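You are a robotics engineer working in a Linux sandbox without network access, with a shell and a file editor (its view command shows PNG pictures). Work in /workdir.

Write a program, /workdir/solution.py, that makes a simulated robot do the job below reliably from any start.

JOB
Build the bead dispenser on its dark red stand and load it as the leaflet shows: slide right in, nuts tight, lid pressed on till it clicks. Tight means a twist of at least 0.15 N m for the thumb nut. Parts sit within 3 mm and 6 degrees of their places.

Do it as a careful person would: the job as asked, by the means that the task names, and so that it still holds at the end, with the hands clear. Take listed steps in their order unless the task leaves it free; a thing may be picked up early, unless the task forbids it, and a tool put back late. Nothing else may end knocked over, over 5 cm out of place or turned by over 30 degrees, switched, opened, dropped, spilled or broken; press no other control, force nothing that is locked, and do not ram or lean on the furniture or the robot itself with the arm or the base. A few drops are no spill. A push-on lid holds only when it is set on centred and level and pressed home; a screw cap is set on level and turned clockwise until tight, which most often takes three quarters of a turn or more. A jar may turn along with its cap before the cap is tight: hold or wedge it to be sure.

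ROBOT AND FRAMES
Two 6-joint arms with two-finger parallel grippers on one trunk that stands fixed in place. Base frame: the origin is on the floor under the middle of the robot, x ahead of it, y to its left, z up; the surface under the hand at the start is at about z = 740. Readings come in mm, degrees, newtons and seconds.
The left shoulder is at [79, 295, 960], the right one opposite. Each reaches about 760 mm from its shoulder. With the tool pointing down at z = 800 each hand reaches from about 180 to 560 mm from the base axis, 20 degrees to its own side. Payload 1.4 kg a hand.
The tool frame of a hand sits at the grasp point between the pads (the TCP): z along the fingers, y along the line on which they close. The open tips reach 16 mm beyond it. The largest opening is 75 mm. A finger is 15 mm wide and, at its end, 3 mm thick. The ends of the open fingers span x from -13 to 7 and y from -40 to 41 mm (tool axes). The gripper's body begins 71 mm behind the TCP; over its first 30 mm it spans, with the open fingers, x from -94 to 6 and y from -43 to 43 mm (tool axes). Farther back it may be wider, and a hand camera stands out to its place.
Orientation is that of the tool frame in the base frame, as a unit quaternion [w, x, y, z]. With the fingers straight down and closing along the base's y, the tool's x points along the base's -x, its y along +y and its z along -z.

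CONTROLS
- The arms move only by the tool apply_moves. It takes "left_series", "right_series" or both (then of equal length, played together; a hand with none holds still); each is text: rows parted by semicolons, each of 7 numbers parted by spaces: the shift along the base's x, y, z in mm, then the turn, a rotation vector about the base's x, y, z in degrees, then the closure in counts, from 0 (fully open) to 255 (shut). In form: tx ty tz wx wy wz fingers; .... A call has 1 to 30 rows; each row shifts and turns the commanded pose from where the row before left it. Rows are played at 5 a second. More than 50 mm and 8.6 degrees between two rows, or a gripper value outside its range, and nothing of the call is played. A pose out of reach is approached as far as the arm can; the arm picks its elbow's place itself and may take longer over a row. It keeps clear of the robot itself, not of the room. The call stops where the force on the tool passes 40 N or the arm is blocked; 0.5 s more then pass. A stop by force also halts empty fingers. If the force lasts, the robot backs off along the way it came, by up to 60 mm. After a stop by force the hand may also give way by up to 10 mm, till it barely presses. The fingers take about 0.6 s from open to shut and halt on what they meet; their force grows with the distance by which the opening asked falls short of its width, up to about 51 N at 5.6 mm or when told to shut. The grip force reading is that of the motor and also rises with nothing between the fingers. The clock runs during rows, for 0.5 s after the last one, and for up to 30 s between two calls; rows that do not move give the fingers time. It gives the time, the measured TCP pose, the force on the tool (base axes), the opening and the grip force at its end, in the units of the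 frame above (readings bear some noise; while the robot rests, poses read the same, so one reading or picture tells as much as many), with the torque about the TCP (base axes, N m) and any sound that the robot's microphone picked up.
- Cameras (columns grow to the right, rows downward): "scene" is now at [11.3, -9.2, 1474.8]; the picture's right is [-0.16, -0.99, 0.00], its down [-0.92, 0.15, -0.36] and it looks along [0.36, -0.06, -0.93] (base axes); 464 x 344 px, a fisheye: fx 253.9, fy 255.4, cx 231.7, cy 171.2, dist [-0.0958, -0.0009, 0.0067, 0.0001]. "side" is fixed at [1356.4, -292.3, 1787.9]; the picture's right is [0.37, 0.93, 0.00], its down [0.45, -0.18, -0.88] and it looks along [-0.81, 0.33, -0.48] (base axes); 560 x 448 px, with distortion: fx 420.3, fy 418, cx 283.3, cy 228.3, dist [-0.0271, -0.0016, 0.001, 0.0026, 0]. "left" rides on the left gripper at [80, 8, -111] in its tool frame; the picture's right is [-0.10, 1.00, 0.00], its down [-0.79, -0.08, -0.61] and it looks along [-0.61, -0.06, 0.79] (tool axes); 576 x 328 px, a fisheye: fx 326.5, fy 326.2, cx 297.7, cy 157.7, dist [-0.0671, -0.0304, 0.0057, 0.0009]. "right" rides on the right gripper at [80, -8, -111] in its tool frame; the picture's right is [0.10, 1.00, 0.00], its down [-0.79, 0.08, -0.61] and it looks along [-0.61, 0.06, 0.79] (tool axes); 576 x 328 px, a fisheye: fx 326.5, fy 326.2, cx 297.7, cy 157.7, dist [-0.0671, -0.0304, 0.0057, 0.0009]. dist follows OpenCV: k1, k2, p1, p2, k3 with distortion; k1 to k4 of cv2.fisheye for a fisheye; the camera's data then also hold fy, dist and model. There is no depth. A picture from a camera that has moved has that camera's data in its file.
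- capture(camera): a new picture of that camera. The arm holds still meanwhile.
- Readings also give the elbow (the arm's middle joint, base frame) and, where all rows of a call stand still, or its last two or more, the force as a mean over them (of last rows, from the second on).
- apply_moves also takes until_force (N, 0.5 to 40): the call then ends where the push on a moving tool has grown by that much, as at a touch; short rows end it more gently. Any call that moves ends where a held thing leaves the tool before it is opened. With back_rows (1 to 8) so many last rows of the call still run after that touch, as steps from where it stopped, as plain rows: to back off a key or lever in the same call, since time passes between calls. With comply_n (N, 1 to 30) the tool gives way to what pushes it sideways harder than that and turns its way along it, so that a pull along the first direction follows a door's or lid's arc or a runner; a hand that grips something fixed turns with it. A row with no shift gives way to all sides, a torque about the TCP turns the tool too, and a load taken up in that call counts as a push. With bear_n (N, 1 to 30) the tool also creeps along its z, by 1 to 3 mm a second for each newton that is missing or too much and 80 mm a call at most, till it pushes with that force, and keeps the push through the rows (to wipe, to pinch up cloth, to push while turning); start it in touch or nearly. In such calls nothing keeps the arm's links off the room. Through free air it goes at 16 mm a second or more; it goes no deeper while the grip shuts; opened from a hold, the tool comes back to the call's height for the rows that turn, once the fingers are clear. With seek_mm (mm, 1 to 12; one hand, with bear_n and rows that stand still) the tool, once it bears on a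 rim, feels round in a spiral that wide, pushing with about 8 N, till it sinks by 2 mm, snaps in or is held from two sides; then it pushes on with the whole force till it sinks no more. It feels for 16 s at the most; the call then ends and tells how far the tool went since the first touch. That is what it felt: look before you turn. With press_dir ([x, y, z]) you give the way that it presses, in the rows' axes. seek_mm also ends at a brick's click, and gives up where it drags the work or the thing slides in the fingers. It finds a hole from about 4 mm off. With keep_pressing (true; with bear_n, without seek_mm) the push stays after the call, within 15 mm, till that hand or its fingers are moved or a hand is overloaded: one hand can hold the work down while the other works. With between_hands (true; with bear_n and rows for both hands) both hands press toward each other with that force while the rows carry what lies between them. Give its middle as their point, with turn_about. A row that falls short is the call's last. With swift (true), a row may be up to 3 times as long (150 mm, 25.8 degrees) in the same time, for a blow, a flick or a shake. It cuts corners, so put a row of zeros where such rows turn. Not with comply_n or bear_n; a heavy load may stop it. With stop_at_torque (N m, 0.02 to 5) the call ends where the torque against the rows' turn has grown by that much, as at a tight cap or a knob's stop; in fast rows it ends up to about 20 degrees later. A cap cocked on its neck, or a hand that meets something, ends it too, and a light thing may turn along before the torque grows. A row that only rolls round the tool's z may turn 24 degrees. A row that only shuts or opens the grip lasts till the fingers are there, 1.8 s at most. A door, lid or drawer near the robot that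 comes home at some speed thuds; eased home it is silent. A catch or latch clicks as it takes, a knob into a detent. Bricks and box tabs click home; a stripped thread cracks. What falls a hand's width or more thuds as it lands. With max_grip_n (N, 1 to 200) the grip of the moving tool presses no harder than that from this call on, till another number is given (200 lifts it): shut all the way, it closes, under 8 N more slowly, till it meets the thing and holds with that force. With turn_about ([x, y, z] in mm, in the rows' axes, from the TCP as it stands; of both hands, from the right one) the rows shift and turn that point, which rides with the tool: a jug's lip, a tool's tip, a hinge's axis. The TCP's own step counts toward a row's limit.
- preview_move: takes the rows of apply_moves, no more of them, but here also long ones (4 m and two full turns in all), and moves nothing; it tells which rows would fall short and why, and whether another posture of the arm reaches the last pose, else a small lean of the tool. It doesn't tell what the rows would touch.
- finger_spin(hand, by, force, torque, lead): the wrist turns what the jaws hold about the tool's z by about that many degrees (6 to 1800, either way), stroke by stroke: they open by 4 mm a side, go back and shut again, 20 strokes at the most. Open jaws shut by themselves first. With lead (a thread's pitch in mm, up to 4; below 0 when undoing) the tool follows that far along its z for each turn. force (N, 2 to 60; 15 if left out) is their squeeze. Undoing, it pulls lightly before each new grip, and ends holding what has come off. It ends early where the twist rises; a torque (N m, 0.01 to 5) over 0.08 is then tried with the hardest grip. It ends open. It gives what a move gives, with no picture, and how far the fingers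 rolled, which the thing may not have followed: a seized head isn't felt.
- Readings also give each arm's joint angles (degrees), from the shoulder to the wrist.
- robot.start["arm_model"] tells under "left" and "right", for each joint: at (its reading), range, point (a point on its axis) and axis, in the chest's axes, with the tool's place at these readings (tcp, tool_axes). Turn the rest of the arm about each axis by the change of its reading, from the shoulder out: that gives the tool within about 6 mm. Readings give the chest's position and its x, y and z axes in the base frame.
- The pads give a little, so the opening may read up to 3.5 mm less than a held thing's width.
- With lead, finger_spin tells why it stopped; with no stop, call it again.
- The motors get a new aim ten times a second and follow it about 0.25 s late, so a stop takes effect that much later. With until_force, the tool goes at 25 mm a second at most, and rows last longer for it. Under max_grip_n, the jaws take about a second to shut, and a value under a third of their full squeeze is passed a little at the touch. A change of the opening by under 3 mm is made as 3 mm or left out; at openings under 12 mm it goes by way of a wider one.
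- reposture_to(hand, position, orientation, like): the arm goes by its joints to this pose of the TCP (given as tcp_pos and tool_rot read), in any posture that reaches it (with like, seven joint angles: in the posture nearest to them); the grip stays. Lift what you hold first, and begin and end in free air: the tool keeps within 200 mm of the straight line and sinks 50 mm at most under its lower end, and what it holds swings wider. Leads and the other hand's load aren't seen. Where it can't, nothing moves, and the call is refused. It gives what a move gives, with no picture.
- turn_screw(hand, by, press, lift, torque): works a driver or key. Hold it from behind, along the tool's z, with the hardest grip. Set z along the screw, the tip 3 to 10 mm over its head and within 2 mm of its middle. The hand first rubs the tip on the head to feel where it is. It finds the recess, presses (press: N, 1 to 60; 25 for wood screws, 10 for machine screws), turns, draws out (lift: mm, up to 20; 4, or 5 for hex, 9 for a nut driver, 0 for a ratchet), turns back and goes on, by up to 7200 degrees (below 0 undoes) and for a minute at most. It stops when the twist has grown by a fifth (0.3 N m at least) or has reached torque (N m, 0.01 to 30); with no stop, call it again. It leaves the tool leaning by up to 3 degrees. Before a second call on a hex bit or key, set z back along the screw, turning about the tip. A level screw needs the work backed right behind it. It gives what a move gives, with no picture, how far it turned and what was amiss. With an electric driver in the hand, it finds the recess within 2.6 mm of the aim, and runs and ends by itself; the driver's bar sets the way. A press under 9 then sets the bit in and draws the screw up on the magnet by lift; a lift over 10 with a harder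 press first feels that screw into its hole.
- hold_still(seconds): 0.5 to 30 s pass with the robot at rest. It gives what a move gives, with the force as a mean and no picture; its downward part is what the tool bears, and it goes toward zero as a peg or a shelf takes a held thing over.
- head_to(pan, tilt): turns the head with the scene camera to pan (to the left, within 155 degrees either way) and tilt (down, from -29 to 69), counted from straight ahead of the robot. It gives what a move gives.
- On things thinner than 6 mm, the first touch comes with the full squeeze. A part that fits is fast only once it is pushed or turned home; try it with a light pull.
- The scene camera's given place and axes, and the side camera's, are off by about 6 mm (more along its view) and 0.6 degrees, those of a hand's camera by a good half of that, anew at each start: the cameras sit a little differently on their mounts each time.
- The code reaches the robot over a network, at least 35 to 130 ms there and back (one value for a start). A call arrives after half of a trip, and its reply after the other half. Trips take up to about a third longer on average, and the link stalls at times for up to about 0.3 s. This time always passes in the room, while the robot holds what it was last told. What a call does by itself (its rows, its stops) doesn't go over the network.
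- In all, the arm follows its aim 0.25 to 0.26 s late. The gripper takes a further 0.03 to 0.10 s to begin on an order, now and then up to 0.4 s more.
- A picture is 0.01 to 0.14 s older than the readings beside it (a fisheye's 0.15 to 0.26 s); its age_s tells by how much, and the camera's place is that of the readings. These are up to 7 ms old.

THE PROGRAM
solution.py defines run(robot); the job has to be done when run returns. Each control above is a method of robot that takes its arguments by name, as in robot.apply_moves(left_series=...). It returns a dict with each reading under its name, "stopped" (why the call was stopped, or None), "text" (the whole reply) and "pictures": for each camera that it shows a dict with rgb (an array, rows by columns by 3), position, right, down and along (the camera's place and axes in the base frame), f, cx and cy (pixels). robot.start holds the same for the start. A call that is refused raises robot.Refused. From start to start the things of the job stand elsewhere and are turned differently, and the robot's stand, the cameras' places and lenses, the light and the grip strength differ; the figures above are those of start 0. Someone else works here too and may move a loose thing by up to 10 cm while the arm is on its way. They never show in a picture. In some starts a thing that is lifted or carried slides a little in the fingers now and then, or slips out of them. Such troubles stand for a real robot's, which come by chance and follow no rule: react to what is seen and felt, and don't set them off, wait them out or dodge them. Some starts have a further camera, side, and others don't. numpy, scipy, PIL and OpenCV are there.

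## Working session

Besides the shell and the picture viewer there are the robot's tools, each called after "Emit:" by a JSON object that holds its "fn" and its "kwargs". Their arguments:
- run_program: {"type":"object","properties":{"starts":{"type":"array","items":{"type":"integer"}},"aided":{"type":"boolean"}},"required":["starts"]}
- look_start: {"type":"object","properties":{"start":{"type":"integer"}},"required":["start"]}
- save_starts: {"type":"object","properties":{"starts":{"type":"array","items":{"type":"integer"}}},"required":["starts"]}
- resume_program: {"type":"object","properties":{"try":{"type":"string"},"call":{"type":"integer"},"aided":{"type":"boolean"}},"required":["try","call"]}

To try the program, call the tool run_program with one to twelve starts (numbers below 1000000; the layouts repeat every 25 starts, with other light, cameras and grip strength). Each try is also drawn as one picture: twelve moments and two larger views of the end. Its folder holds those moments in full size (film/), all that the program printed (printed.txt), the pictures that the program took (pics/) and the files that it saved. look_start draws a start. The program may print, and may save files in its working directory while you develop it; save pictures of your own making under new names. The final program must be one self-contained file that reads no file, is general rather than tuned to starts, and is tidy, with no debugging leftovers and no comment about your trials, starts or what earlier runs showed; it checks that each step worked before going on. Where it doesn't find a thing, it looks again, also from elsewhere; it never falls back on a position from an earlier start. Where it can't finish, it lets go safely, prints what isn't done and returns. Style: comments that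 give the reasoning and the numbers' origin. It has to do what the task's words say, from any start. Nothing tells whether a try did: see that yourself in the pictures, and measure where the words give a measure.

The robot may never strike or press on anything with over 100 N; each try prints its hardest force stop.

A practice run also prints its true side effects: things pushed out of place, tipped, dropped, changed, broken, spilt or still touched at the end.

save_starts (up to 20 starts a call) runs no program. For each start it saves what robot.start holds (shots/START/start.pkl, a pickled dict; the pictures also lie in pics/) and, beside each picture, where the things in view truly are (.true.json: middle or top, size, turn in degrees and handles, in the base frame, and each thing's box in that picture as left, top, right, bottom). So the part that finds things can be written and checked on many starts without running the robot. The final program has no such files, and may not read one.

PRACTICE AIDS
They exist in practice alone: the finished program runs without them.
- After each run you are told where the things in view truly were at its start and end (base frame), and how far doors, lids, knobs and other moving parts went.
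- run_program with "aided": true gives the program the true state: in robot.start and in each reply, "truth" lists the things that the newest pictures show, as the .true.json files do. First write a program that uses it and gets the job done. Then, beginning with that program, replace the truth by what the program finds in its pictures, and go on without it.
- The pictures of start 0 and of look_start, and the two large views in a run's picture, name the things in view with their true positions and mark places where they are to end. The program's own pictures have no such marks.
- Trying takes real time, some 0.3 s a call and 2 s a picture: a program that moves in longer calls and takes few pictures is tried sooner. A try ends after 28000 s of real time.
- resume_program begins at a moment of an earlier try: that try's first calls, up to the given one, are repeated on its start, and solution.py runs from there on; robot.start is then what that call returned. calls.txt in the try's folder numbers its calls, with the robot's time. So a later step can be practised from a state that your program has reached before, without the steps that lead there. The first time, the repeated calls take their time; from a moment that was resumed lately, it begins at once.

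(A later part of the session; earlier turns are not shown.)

```bash
cd /workdir; for s in 17 14; do sed -n '/^NUT/,$p' runs/009_start$s/out.txt | sed 's/  */ /g; s/\.0,/,/g' | cut -c1-230 | grep -v 'turn [2-5]' | head -42; done;  sed -n '/^NUT/,$p' runs/009_start13/out.txt | sed 's/  */ /g; s/\.0,/,/g' | cut -c1-230 | head -14
```

```text
NUT 2.75 right 0 55
 refit nut 0.93 68 [ 4.81 1.28 -2.58 0. -0.01 -0. ] anchor 0.0 0 [([406, -145, 747.0], -140, 0, [740, 754.0]), ([555, -362, 747.0], 136, 0, [740, 754.0])]
 refit 0.98 66 [ 0.31 -1.28 -0.53 -0. 0. -0. ]
 settle True [-0.1 0.26 0.53 0.22 0.19 -0.02]
 refit 0.94 66 [-0.69 0.28 -0.36 0. 0. -0. ] [ 0.42 1.17 0.87 0.29 0.13 -0.01]
 closed lag [-0.4 -0.3 -1.9 -0.1 -0.1 0. ] F [-1.1, 0, 1.5] Tq [0.01, 0, 0.04] op 20.8 52.9 
 off -0.9594529560510523
 lifted lag [ 0.4 0.4 1.7 -0. -0.3 0. ] F [-0.3, -0.1, -2.3] Tq [0.02, -0.01, -0.01] op 20.8 53.4 
 inhand 0.79 34 [ 0.76 -1.26 -0.75 -0.57 -0.09 -0. ] [([408, -145, 784.0], -141, 1, [776, 791.0]), ([555, -362, 747.0], 136, 0, [740, 754.0])]
 sight 0.91 110 [-1.21 0.42 38.94] local [-1.8 -0.7 -0.34 0.5 -0.5 0.37]
 line 0.92 84 [-0.61 -0.7 -0.18] held 0.36 22 [-0.27 -0.29 0.27 -0.16 -0.01 -0. ] err [ 2.07 0.81 1.54 0.34 -0.04 -0.13] [([406, -420, 857.0], 164, 1, [850, 865.0])]
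 settle True
 line 0.95 80 [-0.12 -0.42 0.29] held 0.35 22 [-0.25 -0.27 0.26 -0.3 -0.06 -0. ] err [ 1.42 0.63 -0.78 0.15 0.07 -0.04] [([405, -420, 855.0], 164, 1, [848, 862.0])]
 settle True
 line 0.94 80 [-0.02 -0.25 0.13] held 0.32 22 [-0.19 -0.33 0.27 -0.11 0.03 -0. ] err [ 1.39 0.62 -0.82 0.16 0.08 -0.06] [([405, -420, 855.0], 164, 1, [848, 862.0])]
 settle True
 z 12 [-1. 0.3 12.6 0.1 0.2 -0.1] down lag [ 0.9 0.4 -1.4 -0.4 -0.1 0.3] F [1.2, -0.6, 0.5] Tq [0.02, 0.01, -0.01] op 19.8 47.8 
 z 10 [-1.6 1.1 11.1 0.1 0.2 -0.1] down lag [ 1.3 -0.9 -1.8 -0.4 -0.1 0.2] F [-1.9, 0.9, 0.4] Tq [0, 0.03, 0.0] op 19.8 47.4 
 z 8 [-0.8 1. 8.9 0.1 0.1 -0.1] down lag [ 0.6 -0.7 -1.6 -0.4 -0. 0.2] F [-0.1, -0.8, 1.4] Tq [0.07, 0.04, 0.05] op 19.8 47.7 
 z 6 [-0.8 1. 6.5 0.2 0.2 -0.1] down lag [ 0.6 -0.6 -1.2 -0.5 -0.2 0.2] F [-3, 0.9, 0.2] Tq [0.03, 0, 0.0] op 19.8 47.9 
[([404, -420, 847.0], 164, 1, [840, 854.0]), ([555, -362, 747.0], 136, 0, [740, 754.0])]
 wig [-0.44 0.03 6.4 -0.16 0.18 0.04] lag [ 0.1 -0.1 -0.2 -0.1 -0.1 0.1] F [0.3, -0.2, 0.1] Tq [0.02, 0, 0.0] op 19.8 47.9 
[([405, -420, 847.0], 164, 1, [839, 854.0]), ([555, -362, 747.0], 136, 0, [740, 754.0])]
 z 4 [-0.7 -0.1 4.7 -0.2 0. -0.1] down lag [ 0.4 0.3 -1.5 -0.1 0. 0.2] F [0.2, -0.2, 5.8] Tq [0.02, 0.02, -0.04] op 19.8 47.7 
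[([405, -420, 845.0], 164, 1, [838, 853.0]), ([555, -362, 747.0], 136, 0, [740, 754.0])]
free [-10, -5, 0, 5, 10, 15, 20, 25, 30, 35, 40, 45, 50, 55, 60, 65, 70, 75, 80, 85, 90, 95, 100, 105, 110, 115, 120, 125, 130, 135, 140, 145, 150, 155, 160, 165, 170, 175, -180, -175, -170, -165, -160, -155, -150, -145, -140, -13
 turn 0 -5.0 4.6 lag [-0.3 -1. -3.6 -0.2 0. -0.3] F [-3.3, 0.2, 5.5] Tq [0.06, -0.01, 0.04] op 19.8 47.7 
 turn 0 -10 4.5 lag [-0.2 -0.7 -3.5 -0.8 0.4 -1.5] F [-2.9, 0.8, 6.8] Tq [0.01, 0.04, 0.04] op 19.8 47.0 
[([429, -409, 834.0], 89, 180, [827, 841.0])]
 turn 1 47.5 4.8 lag [ 1.2 1.2 -4. -0.5 -0.1 -1.3] F [3.8, -2.1, 8.7] Tq [0.06, 0.05, 0.11] op 0.0 42.4 
 turn 1 -10 4.8 lag [ 0.5 1.3 -3.7 -0.5 0.3 -1.5] F [0.9, -2.9, 8.7] Tq [0.05, 0.09, 0.08] op 0.0 42.4 
[([429, -409, 834.0], 89, 180, [827, 841.0])]
[([429, -409, 834.0], 89, 180, [827, 841.0])]
[([429, -409, 834.0], 89, 180, [827, 841.0])]
[([429, -409, 834.0], 89, 180, [827, 841.0])]
[([429, -409, 834.0], 89, 180, [827, 841.0])]
 turn 6 47.5 5.1 lag [ 2.4 -0.2 -3.7 -0.6 0.1 -0.9] F [4.9, -1.4, 4.5] Tq [-0.02, 0.05, 0.06] op 0.0 42.0 
 turn 6 -10 5.3 lag [ 1.2 1.8 -3.7 -0.8 0.9 -0.9] F [4.2, -2, 5.7] Tq [0.03, 0.07, 0.06] op 0.0 42.4 
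[([429, -409, 834.0], 89, 180, [827, 841.0])]
 turn 7 47.5 5.1 lag [ 2.7 0.1 -3.6 -0.5 -0.1 -0.5] F [-4, 1.2, 1.2] Tq [-0.03, -0.03, 0.02] op 0.0 42.2 
 turn 7 -10 5.1 lag [ 1.9 1.4 -3.5 -0.8 0.7 -0.9] F [0.9, -0.2, 4.8] Tq [-0.04, -0.01, 0.06] op 0.0 42.3 
[([429, -409, 834.0], 89, 180, [827, 841.0])]
NUT 7.647650897981862 left 25 45
 refit nut 0.98 66 [-2.52 -3.86 -1.48 0.01 -0.01 0. ] anchor 0.77 179 [([332, 221, 747.0], -155, 0, [740, 754.0]), ([329, 133, 747.0], -176, 0, [740, 754.0])]
 refit 0.98 60 [-0.32 -1.04 -0.57 0.01 -0.01 -0. ]
 settle True [ 0.42 0.55 1.19 0.18 0.12 -0.19]
 refit 0.93 58 [-0.74 -1.58 -0.89 0.01 -0. -0. ] [ 1.24 0.89 1.1 0.19 0.02 -0.19]
 closed lag [-0.2 -0.2 -0.8 -0.1 -0.1 0.1] F [0.6, 0.3, 2.4] Tq [0, 0.02, -0.04] op 21.1 57.6 
 off -0.14737211547640072
 lifted lag [ 1.7 0.1 0.2 -0.1 -0.1 0.1] F [0.1, 0.4, -2.7] Tq [-0.02, -0.04, 0.01] op 21.1 57.7 
 inhand 1.0 28 [-0.71 -0.66 0.62 0.23 0.52 -0. ] [([331, 221, 787.0], -155, 0, [780, 794.0]), ([329, 133, 747.0], -176, 0, [740, 754.0])]
 sight 0.82 98 [46.44 39.38 1.43] local [-0.57 -0.61 0.02 0.91 0.29 -0.05]
 line 0.68 105 [ 0.06 -0.97 0.09] held 0.96 28 [-0.03 -0.11 -0.05 -0.02 0.23 -0. ] err [ 0.78 1.77 0.26 0.25 0.14 -0.02] [([532, 40, 853.0], -95, 1, [846, 861.0])]
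 settle True
 line 0.67 105 [-0.06 -0.08 -0.15] held 0.95 28 [ 0.04 -0.05 -0.04 0.04 0.11 0. ] err [ 0.85 0.87 -0.27 0.26 0.29 -0.12] [([532, 39, 853.0], -95, 1, [846, 860.0])]
 settle True
 line 0.67 104 [ 0.2 -0.21 0.69] held 0.97 28 [ 0.02 -0.06 -0.03 -0.08 0.1 0. ] err [ 0.37 -0.17 -1.75 0.11 0.18 0.15] [([531, 38, 851.0], -95, 1, [844, 859.0])]
 settle True
 z 12 [-0.7 0.2 12.4 0. 0.3 0.1] down lag [ 1.1 -0.5 1.3 -0.2 -0.7 0.2] F [4.9, -2.7, -0.5] Tq [-0.01, 0.06, -0.04] op 21.1 57.3 
 z 10 [-0.4 -0.1 11.6 -0. 0.1 -0. ] down lag [ 0.9 -0.2 0.1 -0.2 -0.5 0.4] F [7.3, -2.5, 0.5] Tq [0, 0.06, 0.01] op 21.1 57.2 
 z 8 [-0.1 -0.2 10.2 -0.1 0. -0. ] down lag [ 0.5 -0.2 -0.5 -0.2 -0.4 0.4] F [4.4, -2.1, 0.6] Tq [0.02, 0.04, 0.04] op 21.1 57.1 
 z 6 [-0.6 -0.1 8.3 -0.1 0. -0. ] down lag [ 1.2 -0.2 -0.6 -0.2 -0.4 0.4] F [3.8, -2.4, 3.8] Tq [-0.02, 0.04, 0.05] op 21.1 57.1 
[([531, 38, 845.0], -95, 1, [838, 853.0]), ([329, 133, 747.0], -176, 0, [740, 754.0])]
 wig [ 0.46 -0.27 9.43 -0.29 -0.38 0.03] lag [-0. -0.4 -0.7 0. -0. 0.2] F [5.2, -1.9, -0.5] Tq [0, 0.03, 0.02] op 21.1 57.4 
[([531, 38, 846.0], -95, 2, [839, 854.0]), ([329, 133, 747.0], -176, 0, [740, 754.0])]
 z 4 [-0.2 -0. 7.5 -0.2 -0.3 0.1] down lag [ 0.7 -0.6 -1.8 -0. -0.1 0.2] F [-6.6, 4, -0.2] Tq [0.02, -0.01, -0.01] op 21.1 56.7 
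[([531, 38, 845.0], -95, 2, [838, 853.0]), ([329, 133, 747.0], -176, 0, [740, 754.0])]
free [-30, -25, -20, -15, -10, -5, 0, 5, 10, 15, 20, 25, 30, 35, 40, 45, 50, 55, 60, 65, 70]
 turn 0 -15.0 7.3 lag [-0.5 -0. -1.1 -0.1 0.1 -0.1] F [-3.6, 1.8, -0.9] Tq [-0.02, -0.04, 0.01] op 21.1 56.7 
 turn 0 -30 7.4 lag [-0.3 -0. -1.4 0.2 0.2 -0.1] F [-7.3, 2.9, -1.1] Tq [-0.01, -0.03, 0.08] op 21.1 57.2 
[([533, 35, 840.0], -113, 0, [833, 847.0])]
 turn 1 20.0 7.6 lag [ 0.5 -1.1 -1.5 0.1 -0.2 -0.5] F [-5.3, 2.2, -0.3] Tq [-0.2, -0.17, 0.05] op 21.1 57.3 
 turn 1 -30 7.5 lag [ 1.7 -0.3 -1.2 0.4 -0.5 -0.8] F [-7.8, 3.4, -0.4] Tq [-0.1, 0.23, 0.04] op 21.1 57.5 
[([533, 35, 840.0], 149, 0, [833, 847.0])]
[([533, 35, 840.0], 48, 0, [833, 847.0])]
[([533, 35, 840.0], -56, 0, [833, 847.0])]
[([533, 35, 839.0], -150, 0, [832, 846.0])]
[([533, 35, 839.0], -150, 0, [832, 846.0])]
 turn 6 20.0 16.7 lag [-2.3 1.5 -2.1 0.9 0.9 -0.4] F [4.9, -3.5, 2.3] Tq [0.02, 0.02, 0.05] op 0.0 43.7 
 turn 6 -30 16.4 lag [-0.8 0.9 -1. 0.5 -0.3 -0.3] F [5.8, -2.7, 4.0] Tq [-0.06, 0.03, 0.03] op 0.0 44.0 
[([533, 35, 839.0], -150, 0, [832, 846.0])]
 turn 7 20.0 16.6 lag [-1.4 1.9 -1.7 1.1 0.4 -0.6] F [3.2, -2.2, 2.0] Tq [0.04, 0.03, 0.07] op 0.0 43.6 
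 turn 7 -30 16.8 lag [-0.7 0.7 -1.5 0.7 -0. -0.2] F [-6.3, 2.2, -0.5] Tq [0.01, -0.02, 0.01] op 0.0 43.8 
[([533, 35, 839.0], -149, 0, [832, 846.0])]
NUT 3.8369098806462985 left 0 0
 refit nut 0.14 68 [-2.43 5.77 -3.87 -0.01 0. -0. ] anchor 1.0 18 [([482, 372, 747.0], -51, 0, [740, 754.0]), ([611, 292, 747.0], -74, 0, [740, 754.0])]
 MOVED
 refit nut 0.16 68 [-2.61 6.12 -3.82 -0. 0. 0. ] anchor 1.0 18 [([482, 372, 747.0], -51, 0, [740, 754.0]), ([611, 292, 747.0], -74, 0, [740, 754.0])]
 MOVED
 refit nut 0.16 68 [-2.33 6.22 -3.75 -0. 0. 0. ] anchor 1.0 18 [([482, 372, 747.0], -51, 0, [740, 754.0]), ([611, 292, 747.0], -74, 0, [740, 754.0])]
 MOVED
 refit 0.24 68 [-4.14 7.97 -3.7 0. -0.01 0. ]
 settle True [-0.19 -0.17 -1.41 -0.14 0.13 0.18]
 refit 0.16 66 [-3.12 4.69 -3.78 -0. 0. -0. ] [-1.03 0.49 -1.57 -0.25 0.26 0.22]
 closed lag [-1.1 1.1 2.4 -0. 0. -0.2] F [2.1, -0.5, -1.1] Tq [0.03, -0.05, 0.03] op 11.3 0.0 
 off 0.41826904987783564
 lifted lag [ 0.7 0.4 1.7 -0.2 -0.1 -0.2] F [1.5, -0.1, -1.9] Tq [0, -0.05, -0.01] op 11.3 0.0 
 inhand 0.01 20 [ 0.41 0.33 -0.04 -0.11 0.13 -0. ] [([476, 376, 749.0], -80, 52, [734, 765.0]), ([611, 292, 747.0], -74, 0, [740, 754.0])]
```

```bash
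cd /workdir && ls && wc -l src/*.py dev/*.py
```

```text
__pycache__
build.sh
dev
pics
runs
shots
solution.py
src
start0
tmp
  174 src/a_geom.py
  205 src/b_shapes.py
  231 src/c_vision.py
  150 src/d_arm.py
  115 src/e_plan.py
  204 src/f_cell.py
   54 src/h_handle.py
   72 dev/common.py
   43 dev/e1.py
   38 dev/e2.py
   17 dev/e3.py
   15 dev/e4.py
   38 dev/e5.py
   82 dev/lib0.py
   63 dev/replay.py
   32 dev/tools.py
   98 dev/vis0.py
   24 dev/wrap.py
 1655 total
```

```bash
cd /workdir && cat src/a_geom.py src/b_shapes.py
```

```text
"""Builds the bead dispenser on its stand and loads it, in the leaflet's order.

Steps: slide, cover, two thumb nuts, catch cup, tube, three beads, lid.

The arms' readings are off by millimetres and degrees, while the fits have
about half a millimetre of play. So the stand, which is screwed to the table,
serves as a calibration target: every part is found, gripped and lined up by
fitting its outline in the hand cameras' pictures. The stand often lies beyond
the reach of a hand that points straight down, so grips lean; a part is set
down with the lean that it was picked up with and so stays level.

Units are mm and degrees. Poses are 4x4 matrices, in the base frame unless
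said otherwise. The sizes of the stand, the parts and the hand were measured
by fitting their outlines in pictures from several sides.
"""
import itertools
import time

import cv2
import numpy as np
from scipy.optimize import least_squares
from scipy.spatial import ConvexHull
from scipy.spatial.transform import Rotation

TABLE = 740.0
UP = np.array([0.0, 0.0, 1.0])


# ------------------------------------------------------------------ geometry

def rot(vector):
    return Rotation.from_rotvec(np.radians(vector)).as_matrix()


def rotvec(R):
    return np.degrees(Rotation.from_matrix(R).as_rotvec())


def pose(p=(0, 0, 0), R=np.eye(3)):
    p, R = np.asarray(p, float), np.asarray(R, float)
    T = np.zeros(np.broadcast_shapes(p.shape[:-1], R.shape[:-2]) + (4, 4))
    T[..., :3, :3], T[..., :3, 3], T[..., 3, 3] = R, p, 1
    return T


def upright(p, yaw=0.0):
    return pose(p, rot(np.multiply.outer(yaw, UP)))


def inv(T):
    return np.linalg.inv(T)


def apply(T, points):
    return np.asarray(points, float) @ np.swapaxes(T[..., :3, :3], -1, -2) + (
        T[..., None, :3, 3] if T.ndim > 2 else T[:3, 3])


def shifted(T, by):
    return pose(by) @ T


def twist(x, centre):
    """A turn by x[3:] about `centre`, then a shift by x[:3]."""
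    R = rot(x[3:])
    return pose(x[:3] + centre - R @ centre, R)


def difference(A, B):
    """The shift and the turn that take pose B to pose A."""
    return np.r_[A[:3, 3] - B[:3, 3], rotvec(A[:3, :3] @ B[:3, :3].T)]


def nudged(T, x):
    return twist(np.asarray(x, float), T[:3, 3]) @ T


def yaw_of(T):
    return np.degrees(np.arctan2(T[1, 0], T[0, 0]))


def tilt_of(T):
    return np.degrees(np.arccos(np.clip(T[2, 2], -1, 1)))


def wrap(angle, period=360.0):
    return (angle + period / 2) % period - period / 2


def norm(v):
    return np.linalg.norm(v, axis=-1)


def ramp(x, zero, one):
    return np.clip((x - zero) / (one - zero), 0, 1)


# ---------------------------------------------------------------- kinematics
# Link sizes and joint ranges are those of robot.start["arm_model"], turned to
# all-zero readings. The "hand frame" has the tool's axes, but its origin is
# the pinch point, 8 mm beyond the TCP: the parts are only 13 to 20 mm high,
# and so they are held half way between the TCP and the fingertips.

SIDE = {"left": 1, "right": -1}
PINCH = pose([0, 0, 8.0])
JOINT_LOW = np.array([-148.0, -88, 2, -88, 2, -118])
JOINT_HIGH = np.array([173.0, 118, 175, 88, 178, 118])
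UPPER_ARM, FOREARM, WRIST_LINK = 264.0, np.hypot(60, 245), 74.0
WRIST_IN_HAND = np.array([-44.0, 0, -174.3])


def shoulder(side):
    return np.array([60.0, 300.0 * SIDE[side], 960.0])


def forward(side, q):
    """The hand frame at joint angles q."""
    s = SIDE[side]
    points = shoulder(side) + [[0, 0, 0], [20, 0, 0], [20, 0, 264], [-40, 0, 509],
                               [-40, 0, 583], [-40, 0, 583]]
    axes = np.array([[0, 0, -s], [0, 1, 0], [0, 1, 0], [0, 1, 0], [-s, 0, 0], [0, 1, 0]])
    T = np.eye(4)
    for point, R in zip(points, rot(axes * np.asarray(q)[:, None])):
        T = T @ pose(point - R @ point, R)
    R = np.array([[1.0, 0, 0], [0, 0, -s], [0, s, 0]])
    return T @ pose(points[5] - R @ WRIST_IN_HAND, R)


def joints(side, T):
    """Joint angles for one or many hand poses; out of reach the elbow is straight."""
    x, z = T[..., :3, 0], T[..., :3, 2]
    wrist = T[..., :3, 3] + T[..., :3, :3] @ WRIST_IN_HAND - shoulder(side)
    azimuth = np.arctan2(wrist[..., 1], wrist[..., 0])
    out = np.stack([np.cos(azimuth), np.sin(azimuth), 0 * azimuth], -1)
    pitch = np.arctan2((z * out).sum(-1), z[..., 2]) % (2 * np.pi)
    sideways = np.arcsin(np.clip((z * np.cross(UP, out)).sum(-1), -1, 1))
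    r = norm(wrist[..., :2]) - 20 - WRIST_LINK * np.sin(pitch)
    h = wrist[..., 2] - WRIST_LINK * np.cos(pitch)
    c = (r * r + h * h - UPPER_ARM ** 2 - FOREARM ** 2) / (2 * UPPER_ARM * FOREARM)
    bend = np.arccos(np.clip(c, -1, 1))
    q2 = np.arctan2(r, h) - np.arctan2(FOREARM * np.sin(bend), UPPER_ARM + FOREARM * np.cos(bend))
    q3 = bend + np.arctan2(60, 245)
    x0 = out * np.cos(pitch)[..., None] - UP * np.sin(pitch)[..., None]
    roll = np.arctan2((x * np.cross(z, x0)).sum(-1), (x * x0).sum(-1))
    s = SIDE[side]
    return np.degrees(np.stack([-s * azimuth, q2, q3, pitch - q2 - q3,
                                np.pi / 2 + s * sideways, -s * roll], -1))


def slack(side, T):
    """Degrees left to the nearest joint limit; below zero where out of reach.

    The elbow is straight at 14 degrees. Its bend counts by a third, as the
    last 20 degrees of it add only 8 mm of reach.
    """
    q = joints(side, T)
    room = np.minimum(q - JOINT_LOW, JOINT_HIGH - q).min(-1)
    return np.minimum(room, (q[..., 2] - 14) / 3)


def hand_at(point, yaw, lean):
    """Hand pose with level jaws, fingers leaning from straight down toward `yaw`."""
    yaw, lean = np.broadcast_arrays(np.asarray(yaw, float), np.asarray(lean, float))
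    turn = rot(np.multiply.outer(yaw, UP)) @ rot(np.multiply.outer(lean, [0, -1.0, 0]))
    return pose(point, turn @ np.diag([-1.0, 1, -1]))


def bearing(side, point):
    d = np.asarray(point)[:2] - shoulder(side)[:2]
    return np.degrees(np.arctan2(d[1], d[0]))


def radius(side, point):
    return norm(np.asarray(point)[..., :2] - shoulder(side)[:2])


# -------------------------------------------------------------------- shapes
# A shape is a set of convex solids, each of one colour, and of edges. Edge
# samples are rows of point, tangent and a flag: a crease (1) shows even with
# the same colour on both sides; other edges count only where colours differ.

NOTHING, RED, WOOD, PURPLE, GREEN, DARK, BRASS, WHITE, CLEAR, HAND = range(10)
FACETS = 24


def solid(planes):
    """Pads a convex solid's planes (outward normal, offset) to a common count."""
    planes = np.asarray(planes, float)
    return planes[np.minimum(np.arange(FACETS + 2), len(planes) - 1)]


def box(x0, x1, y0, y1, z0, z1):
    return solid([[-1, 0, 0, x0], [1, 0, 0, -x1], [0, -1, 0, y0],
                  [0, 1, 0, -y1], [0, 0, -1, z0], [0, 0, 1, -z1]])


def cylinder(r, z0, z1, x=0.0, y=0.0):
    a = np.arange(FACETS) * 2 * np.pi / FACETS
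    c, s = np.cos(a), np.sin(a)
    return solid(np.vstack([np.c_[c, s, 0 * a, -0.996 * r - c * x - s * y],
                            [[0, 0, -1, z0], [0, 0, 1, -z1]]]))


def hull(points):
    return solid(np.unique(ConvexHull(points).equations.round(5), axis=0))


def line(a, b, n, trim=3.0, crease=0):
    a, b = np.array(a, float), np.array(b, float)
    t = (b - a) / norm(b - a)
    along = np.linspace(trim, norm(b - a) - trim, n)
    return np.c_[a + along[:, None] * t, np.tile([*t, crease], (n, 1))]


def outline(corners, z, trim=3.0, crease=0):
    sides = zip(corners, corners[1:] + corners[:1])
    return np.vstack([line((*a, z), (*b, z), 3 + int(norm(np.subtract(a, b)) / 7), trim, crease)
                      for a, b in sides])


def corners_of(x0, x1, y0, y1):
    return [(x0, y0), (x1, y0), (x1, y1), (x0, y1)]


def circle(r, z, x=0.0, y=0.0, n=36, crease=0):
    a = np.arange(n) * 2 * np.pi / n
    c, s = np.cos(a), np.sin(a)
    return np.c_[x + r * c, y + r * s, z + 0 * a, -s, c, 0 * a, crease + 0 * a]


class Shape:
    """Solids and edges in a frame of their own, with z = 0 at the underside."""

    def __init__(self):
        self.solids, self.colours, self.edges, self.rounds, self.ball = [], [], [], [], None

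    def block(self, colour, x0, x1, y0, y1, z0, z1, trim=3.0):
        self.add(colour, box(x0, x1, y0, y1, z0, z1))
        corners = corners_of(x0, x1, y0, y1)
        self.edges += [outline(corners, z0, trim), outline(corners, z1, trim)]
        if z1 - z0 > 15:
            self.edges += [line((*c, z0), (*c, z1), int((z1 - z0) / 5)) for c in corners]
        return self

    def round(self, colour, r, z0, z1, x=0.0, y=0.0, crease=0):
        self.add(colour, cylinder(r, z0, z1, x, y))
        n = 40 if r > 9 else 20
        self.edges += [circle(r, z0, x, y, n, crease), circle(r, z1, x, y, n, crease)]
        self.rounds.append((r, z0, z1, x, y))
        return self

    def hole(self, r, z, x=0.0, y=0.0):
        self.edges.append(circle(r, z, x, y, 28 if r > 9 else 12))
        return self.add(DARK, cylinder(r, z - 0.1, z + 0.05, x, y))

    def add(self, colour, planes):
        self.solids.append(planes)
        self.colours.append(colour)
        return self

    def joined(self, other, offset):
        """This shape with another one set on it."""
        new = Shape()
        new.solids = self.solids + [s @ pose(-np.array(offset)) for s in other.solids]
        new.colours = self.colours + other.colours
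        new.edges = self.edges + [e + [*offset, 0, 0, 0, 0] for e in other.edges]
        x, y, z = offset
        new.rounds = self.rounds + [np.add(r, (0, z, z, x, y)) for r in other.rounds]
        return new

    def seen_from(self, eye):
        """Edge samples and solids; round things' flanks depend on the viewpoint."""
        edges, solids, colours = list(self.edges), list(self.solids), list(self.colours)
        for r, z0, z1, x, y in self.rounds:
            d = eye[:2] - [x, y]
            spread = np.arccos(min(1.0, r / max(norm(d), 1e-6)))
            for a in np.arctan2(d[1], d[0]) + np.array([spread, -spread]):
                foot = (x + r * np.cos(a), y + r * np.sin(a))
                edges.append(line((*foot, z0), (*foot, z1), 2 + int((z1 - z0) / 4), 1.0))
        if self.ball:
            # A ball looks like a disc that faces the eye.
            r = self.ball
            d = norm(eye - r * UP)
            z = (eye - r * UP) / d
            x = np.cross(z, [0.6, 0.8, 0.0])
            x /= norm(x)
            T = pose(r * UP + z * r * r / d, np.c_[x, np.cross(z, x), z])
            rim = circle(r * np.sqrt(1 - (r / d) ** 2), 0)
            edges.append(np.c_[apply(T, rim[:, :3]), rim[:, 3:6] @ T[:3, :3].T, rim[:, 6]])
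            solids.append(cylinder(r, -0.1, 0.1) @ inv(T))
            colours.append(PURPLE)
        return np.vstack(edges), np.array(solids), np.array(colours)


# The stand's frame: origin on the table under the middle of the block, x along
# the channel toward its open end, y away from the side with the chute.
BOARD_TOP, CHANNEL_FLOOR, BLOCK_TOP, COVER_TOP, STUD_TOP = 4.0, 60.0, 81.7, 87.7, 100.0
STUDS = ((45.0, 28.0), (-45.0, -28.0))
RING = (34.0, -76.0)


def stand_shape():
    s = Shape()
    s.add(WOOD, box(-75, 75, -107.8, 49.8, 0, BOARD_TOP))
    s.edges.append(outline(corners_of(-75, 75, -107.8, 49.8), BOARD_TOP, 4))
    s.add(RED, box(-59.8, 59.8, -39.8, 39.8, BOARD_TOP, CHANNEL_FLOOR))
    for wall in ((-59.8, 59.8, -39.8, -17.5), (-59.8, 59.8, 17.5, 39.8), (-59.8, -50.3, -20, 20)):
        s.add(RED, box(*wall, CHANNEL_FLOOR, BLOCK_TOP))
    corners = corners_of(-59.8, 59.8, -39.8, 39.8)
    channel = [(59.8, 17.5), (-50.3, 17.5), (-50.3, -17.5), (59.8, -17.5)]
    s.edges += [outline(corners, BOARD_TOP, 4), outline(corners, BLOCK_TOP - 0.2)]
    s.edges += [line((*a, BLOCK_TOP - 0.2), (*b, BLOCK_TOP - 0.2), 10, 4, crease=1)
                for a, b in zip(channel, channel[1:])]
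    s.edges += [line((*c, BOARD_TOP), (*c, BLOCK_TOP), 14, 4) for c in corners]
    s.add(PURPLE, box(20.5, 47.5, -53, -30, BOARD_TOP, 30))
    return s.hole(11.6, CHANNEL_FLOOR, 34.0)


def slide_shape():
    s = Shape().block(WOOD, -67.4, 67.4, -16.9, 16.9, 0, 21.4).hole(11.3, 21.4, -17.5)
    return s.round(PURPLE, 7.9, 27, 35.5, 56.5).add(PURPLE, cylinder(6.5, 21.4, 37, 56.5))


def cover_shape():
    s = Shape().block(PURPLE, -58, 58, -40, 40, 0, 6, trim=8).round(PURPLE, 17.5, 6, 20.7)
    for x, y in STUDS:
        s.hole(3.2, 6, x, y)
    return s.hole(14.1, 20.7)


def nut_shape():
    return Shape().round(BRASS, 11, 4.3, 13.7).add(BRASS, cylinder(7.5, 0, 4.3)).hole(3.1, 13.7)


def cup_shape():
    s = Shape().round(GREEN, 22, 0, 18.6)
    s.edges.append(circle(19.3, 18.6, n=24, crease=1))
    return s


def tube_shape():
    s = Shape().round(CLEAR, 13.7, 0, 66).round(WHITE, 20, 68, 74).round(WHITE, 18, 74, 81.7)
    s.edges.append(circle(15.5, 81.7, crease=1))
    return s


def bead_shape():
    s = Shape()
    s.ball = 10.0
    return s


def finger_shape(opening):
    """The fingers' outline from the hand camera, in the hand frame."""
    s = Shape()
    for side in (1, -1):
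        def at(x, out, z):
            return x, side * (opening / 2 + out), z - PINCH[2, 3]
        s.edges += [line(at(6.6, 2.6, 12.4), at(6.6, 5.4, -3), 10, 0, 1),
                    line(at(6.6, 6.85, -12), at(6.6, 11.6, -24), 6, 0, 1),
                    line(at(-19.85, 0.6, 0), at(-33.8, 0.6, -22), 12, 0, 1),
                    line(at(6.1, 0.6, 13.9), at(6.1, 1.2, 13.9), 4, 0, 1)]
    return s.add(HAND, box(0, 1, 0, 1, -400, -399))


def hand_solids(opening):
    """What the hand hides from its own camera, 1.5 mm larger all round."""
    solids = [box(-94, 8.5, -70, 70, -110, -62)]
    profile = ((8.5, -1.2, 17), (8.5, 4, 17), (-5, -1.2, 17), (-5, 4, 17), (-21, -1.2, 1),
               (8.5, -1.2, -60), (8.5, 24, -60), (8.5, 22, -40), (-62, -1.2, -60), (-62, 22, -60))
    for side in (1, -1):
        solids.append(hull([(x, side * (opening / 2 + out), z - PINCH[2, 3])
                            for x, out, z in profile]))
    return np.array(solids)


SHAPES = {"slide": slide_shape(), "cover": cover_shape(), "nut": nut_shape(), "cup": cup_shape(),
          "tube": tube_shape(), "bead": bead_shape(), "lid": Shape().round(PURPLE, 20.8, 0, 12.6),
          "rest": Shape().block(WOOD, -75, 75, -25, 25, 0, 12)}
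```

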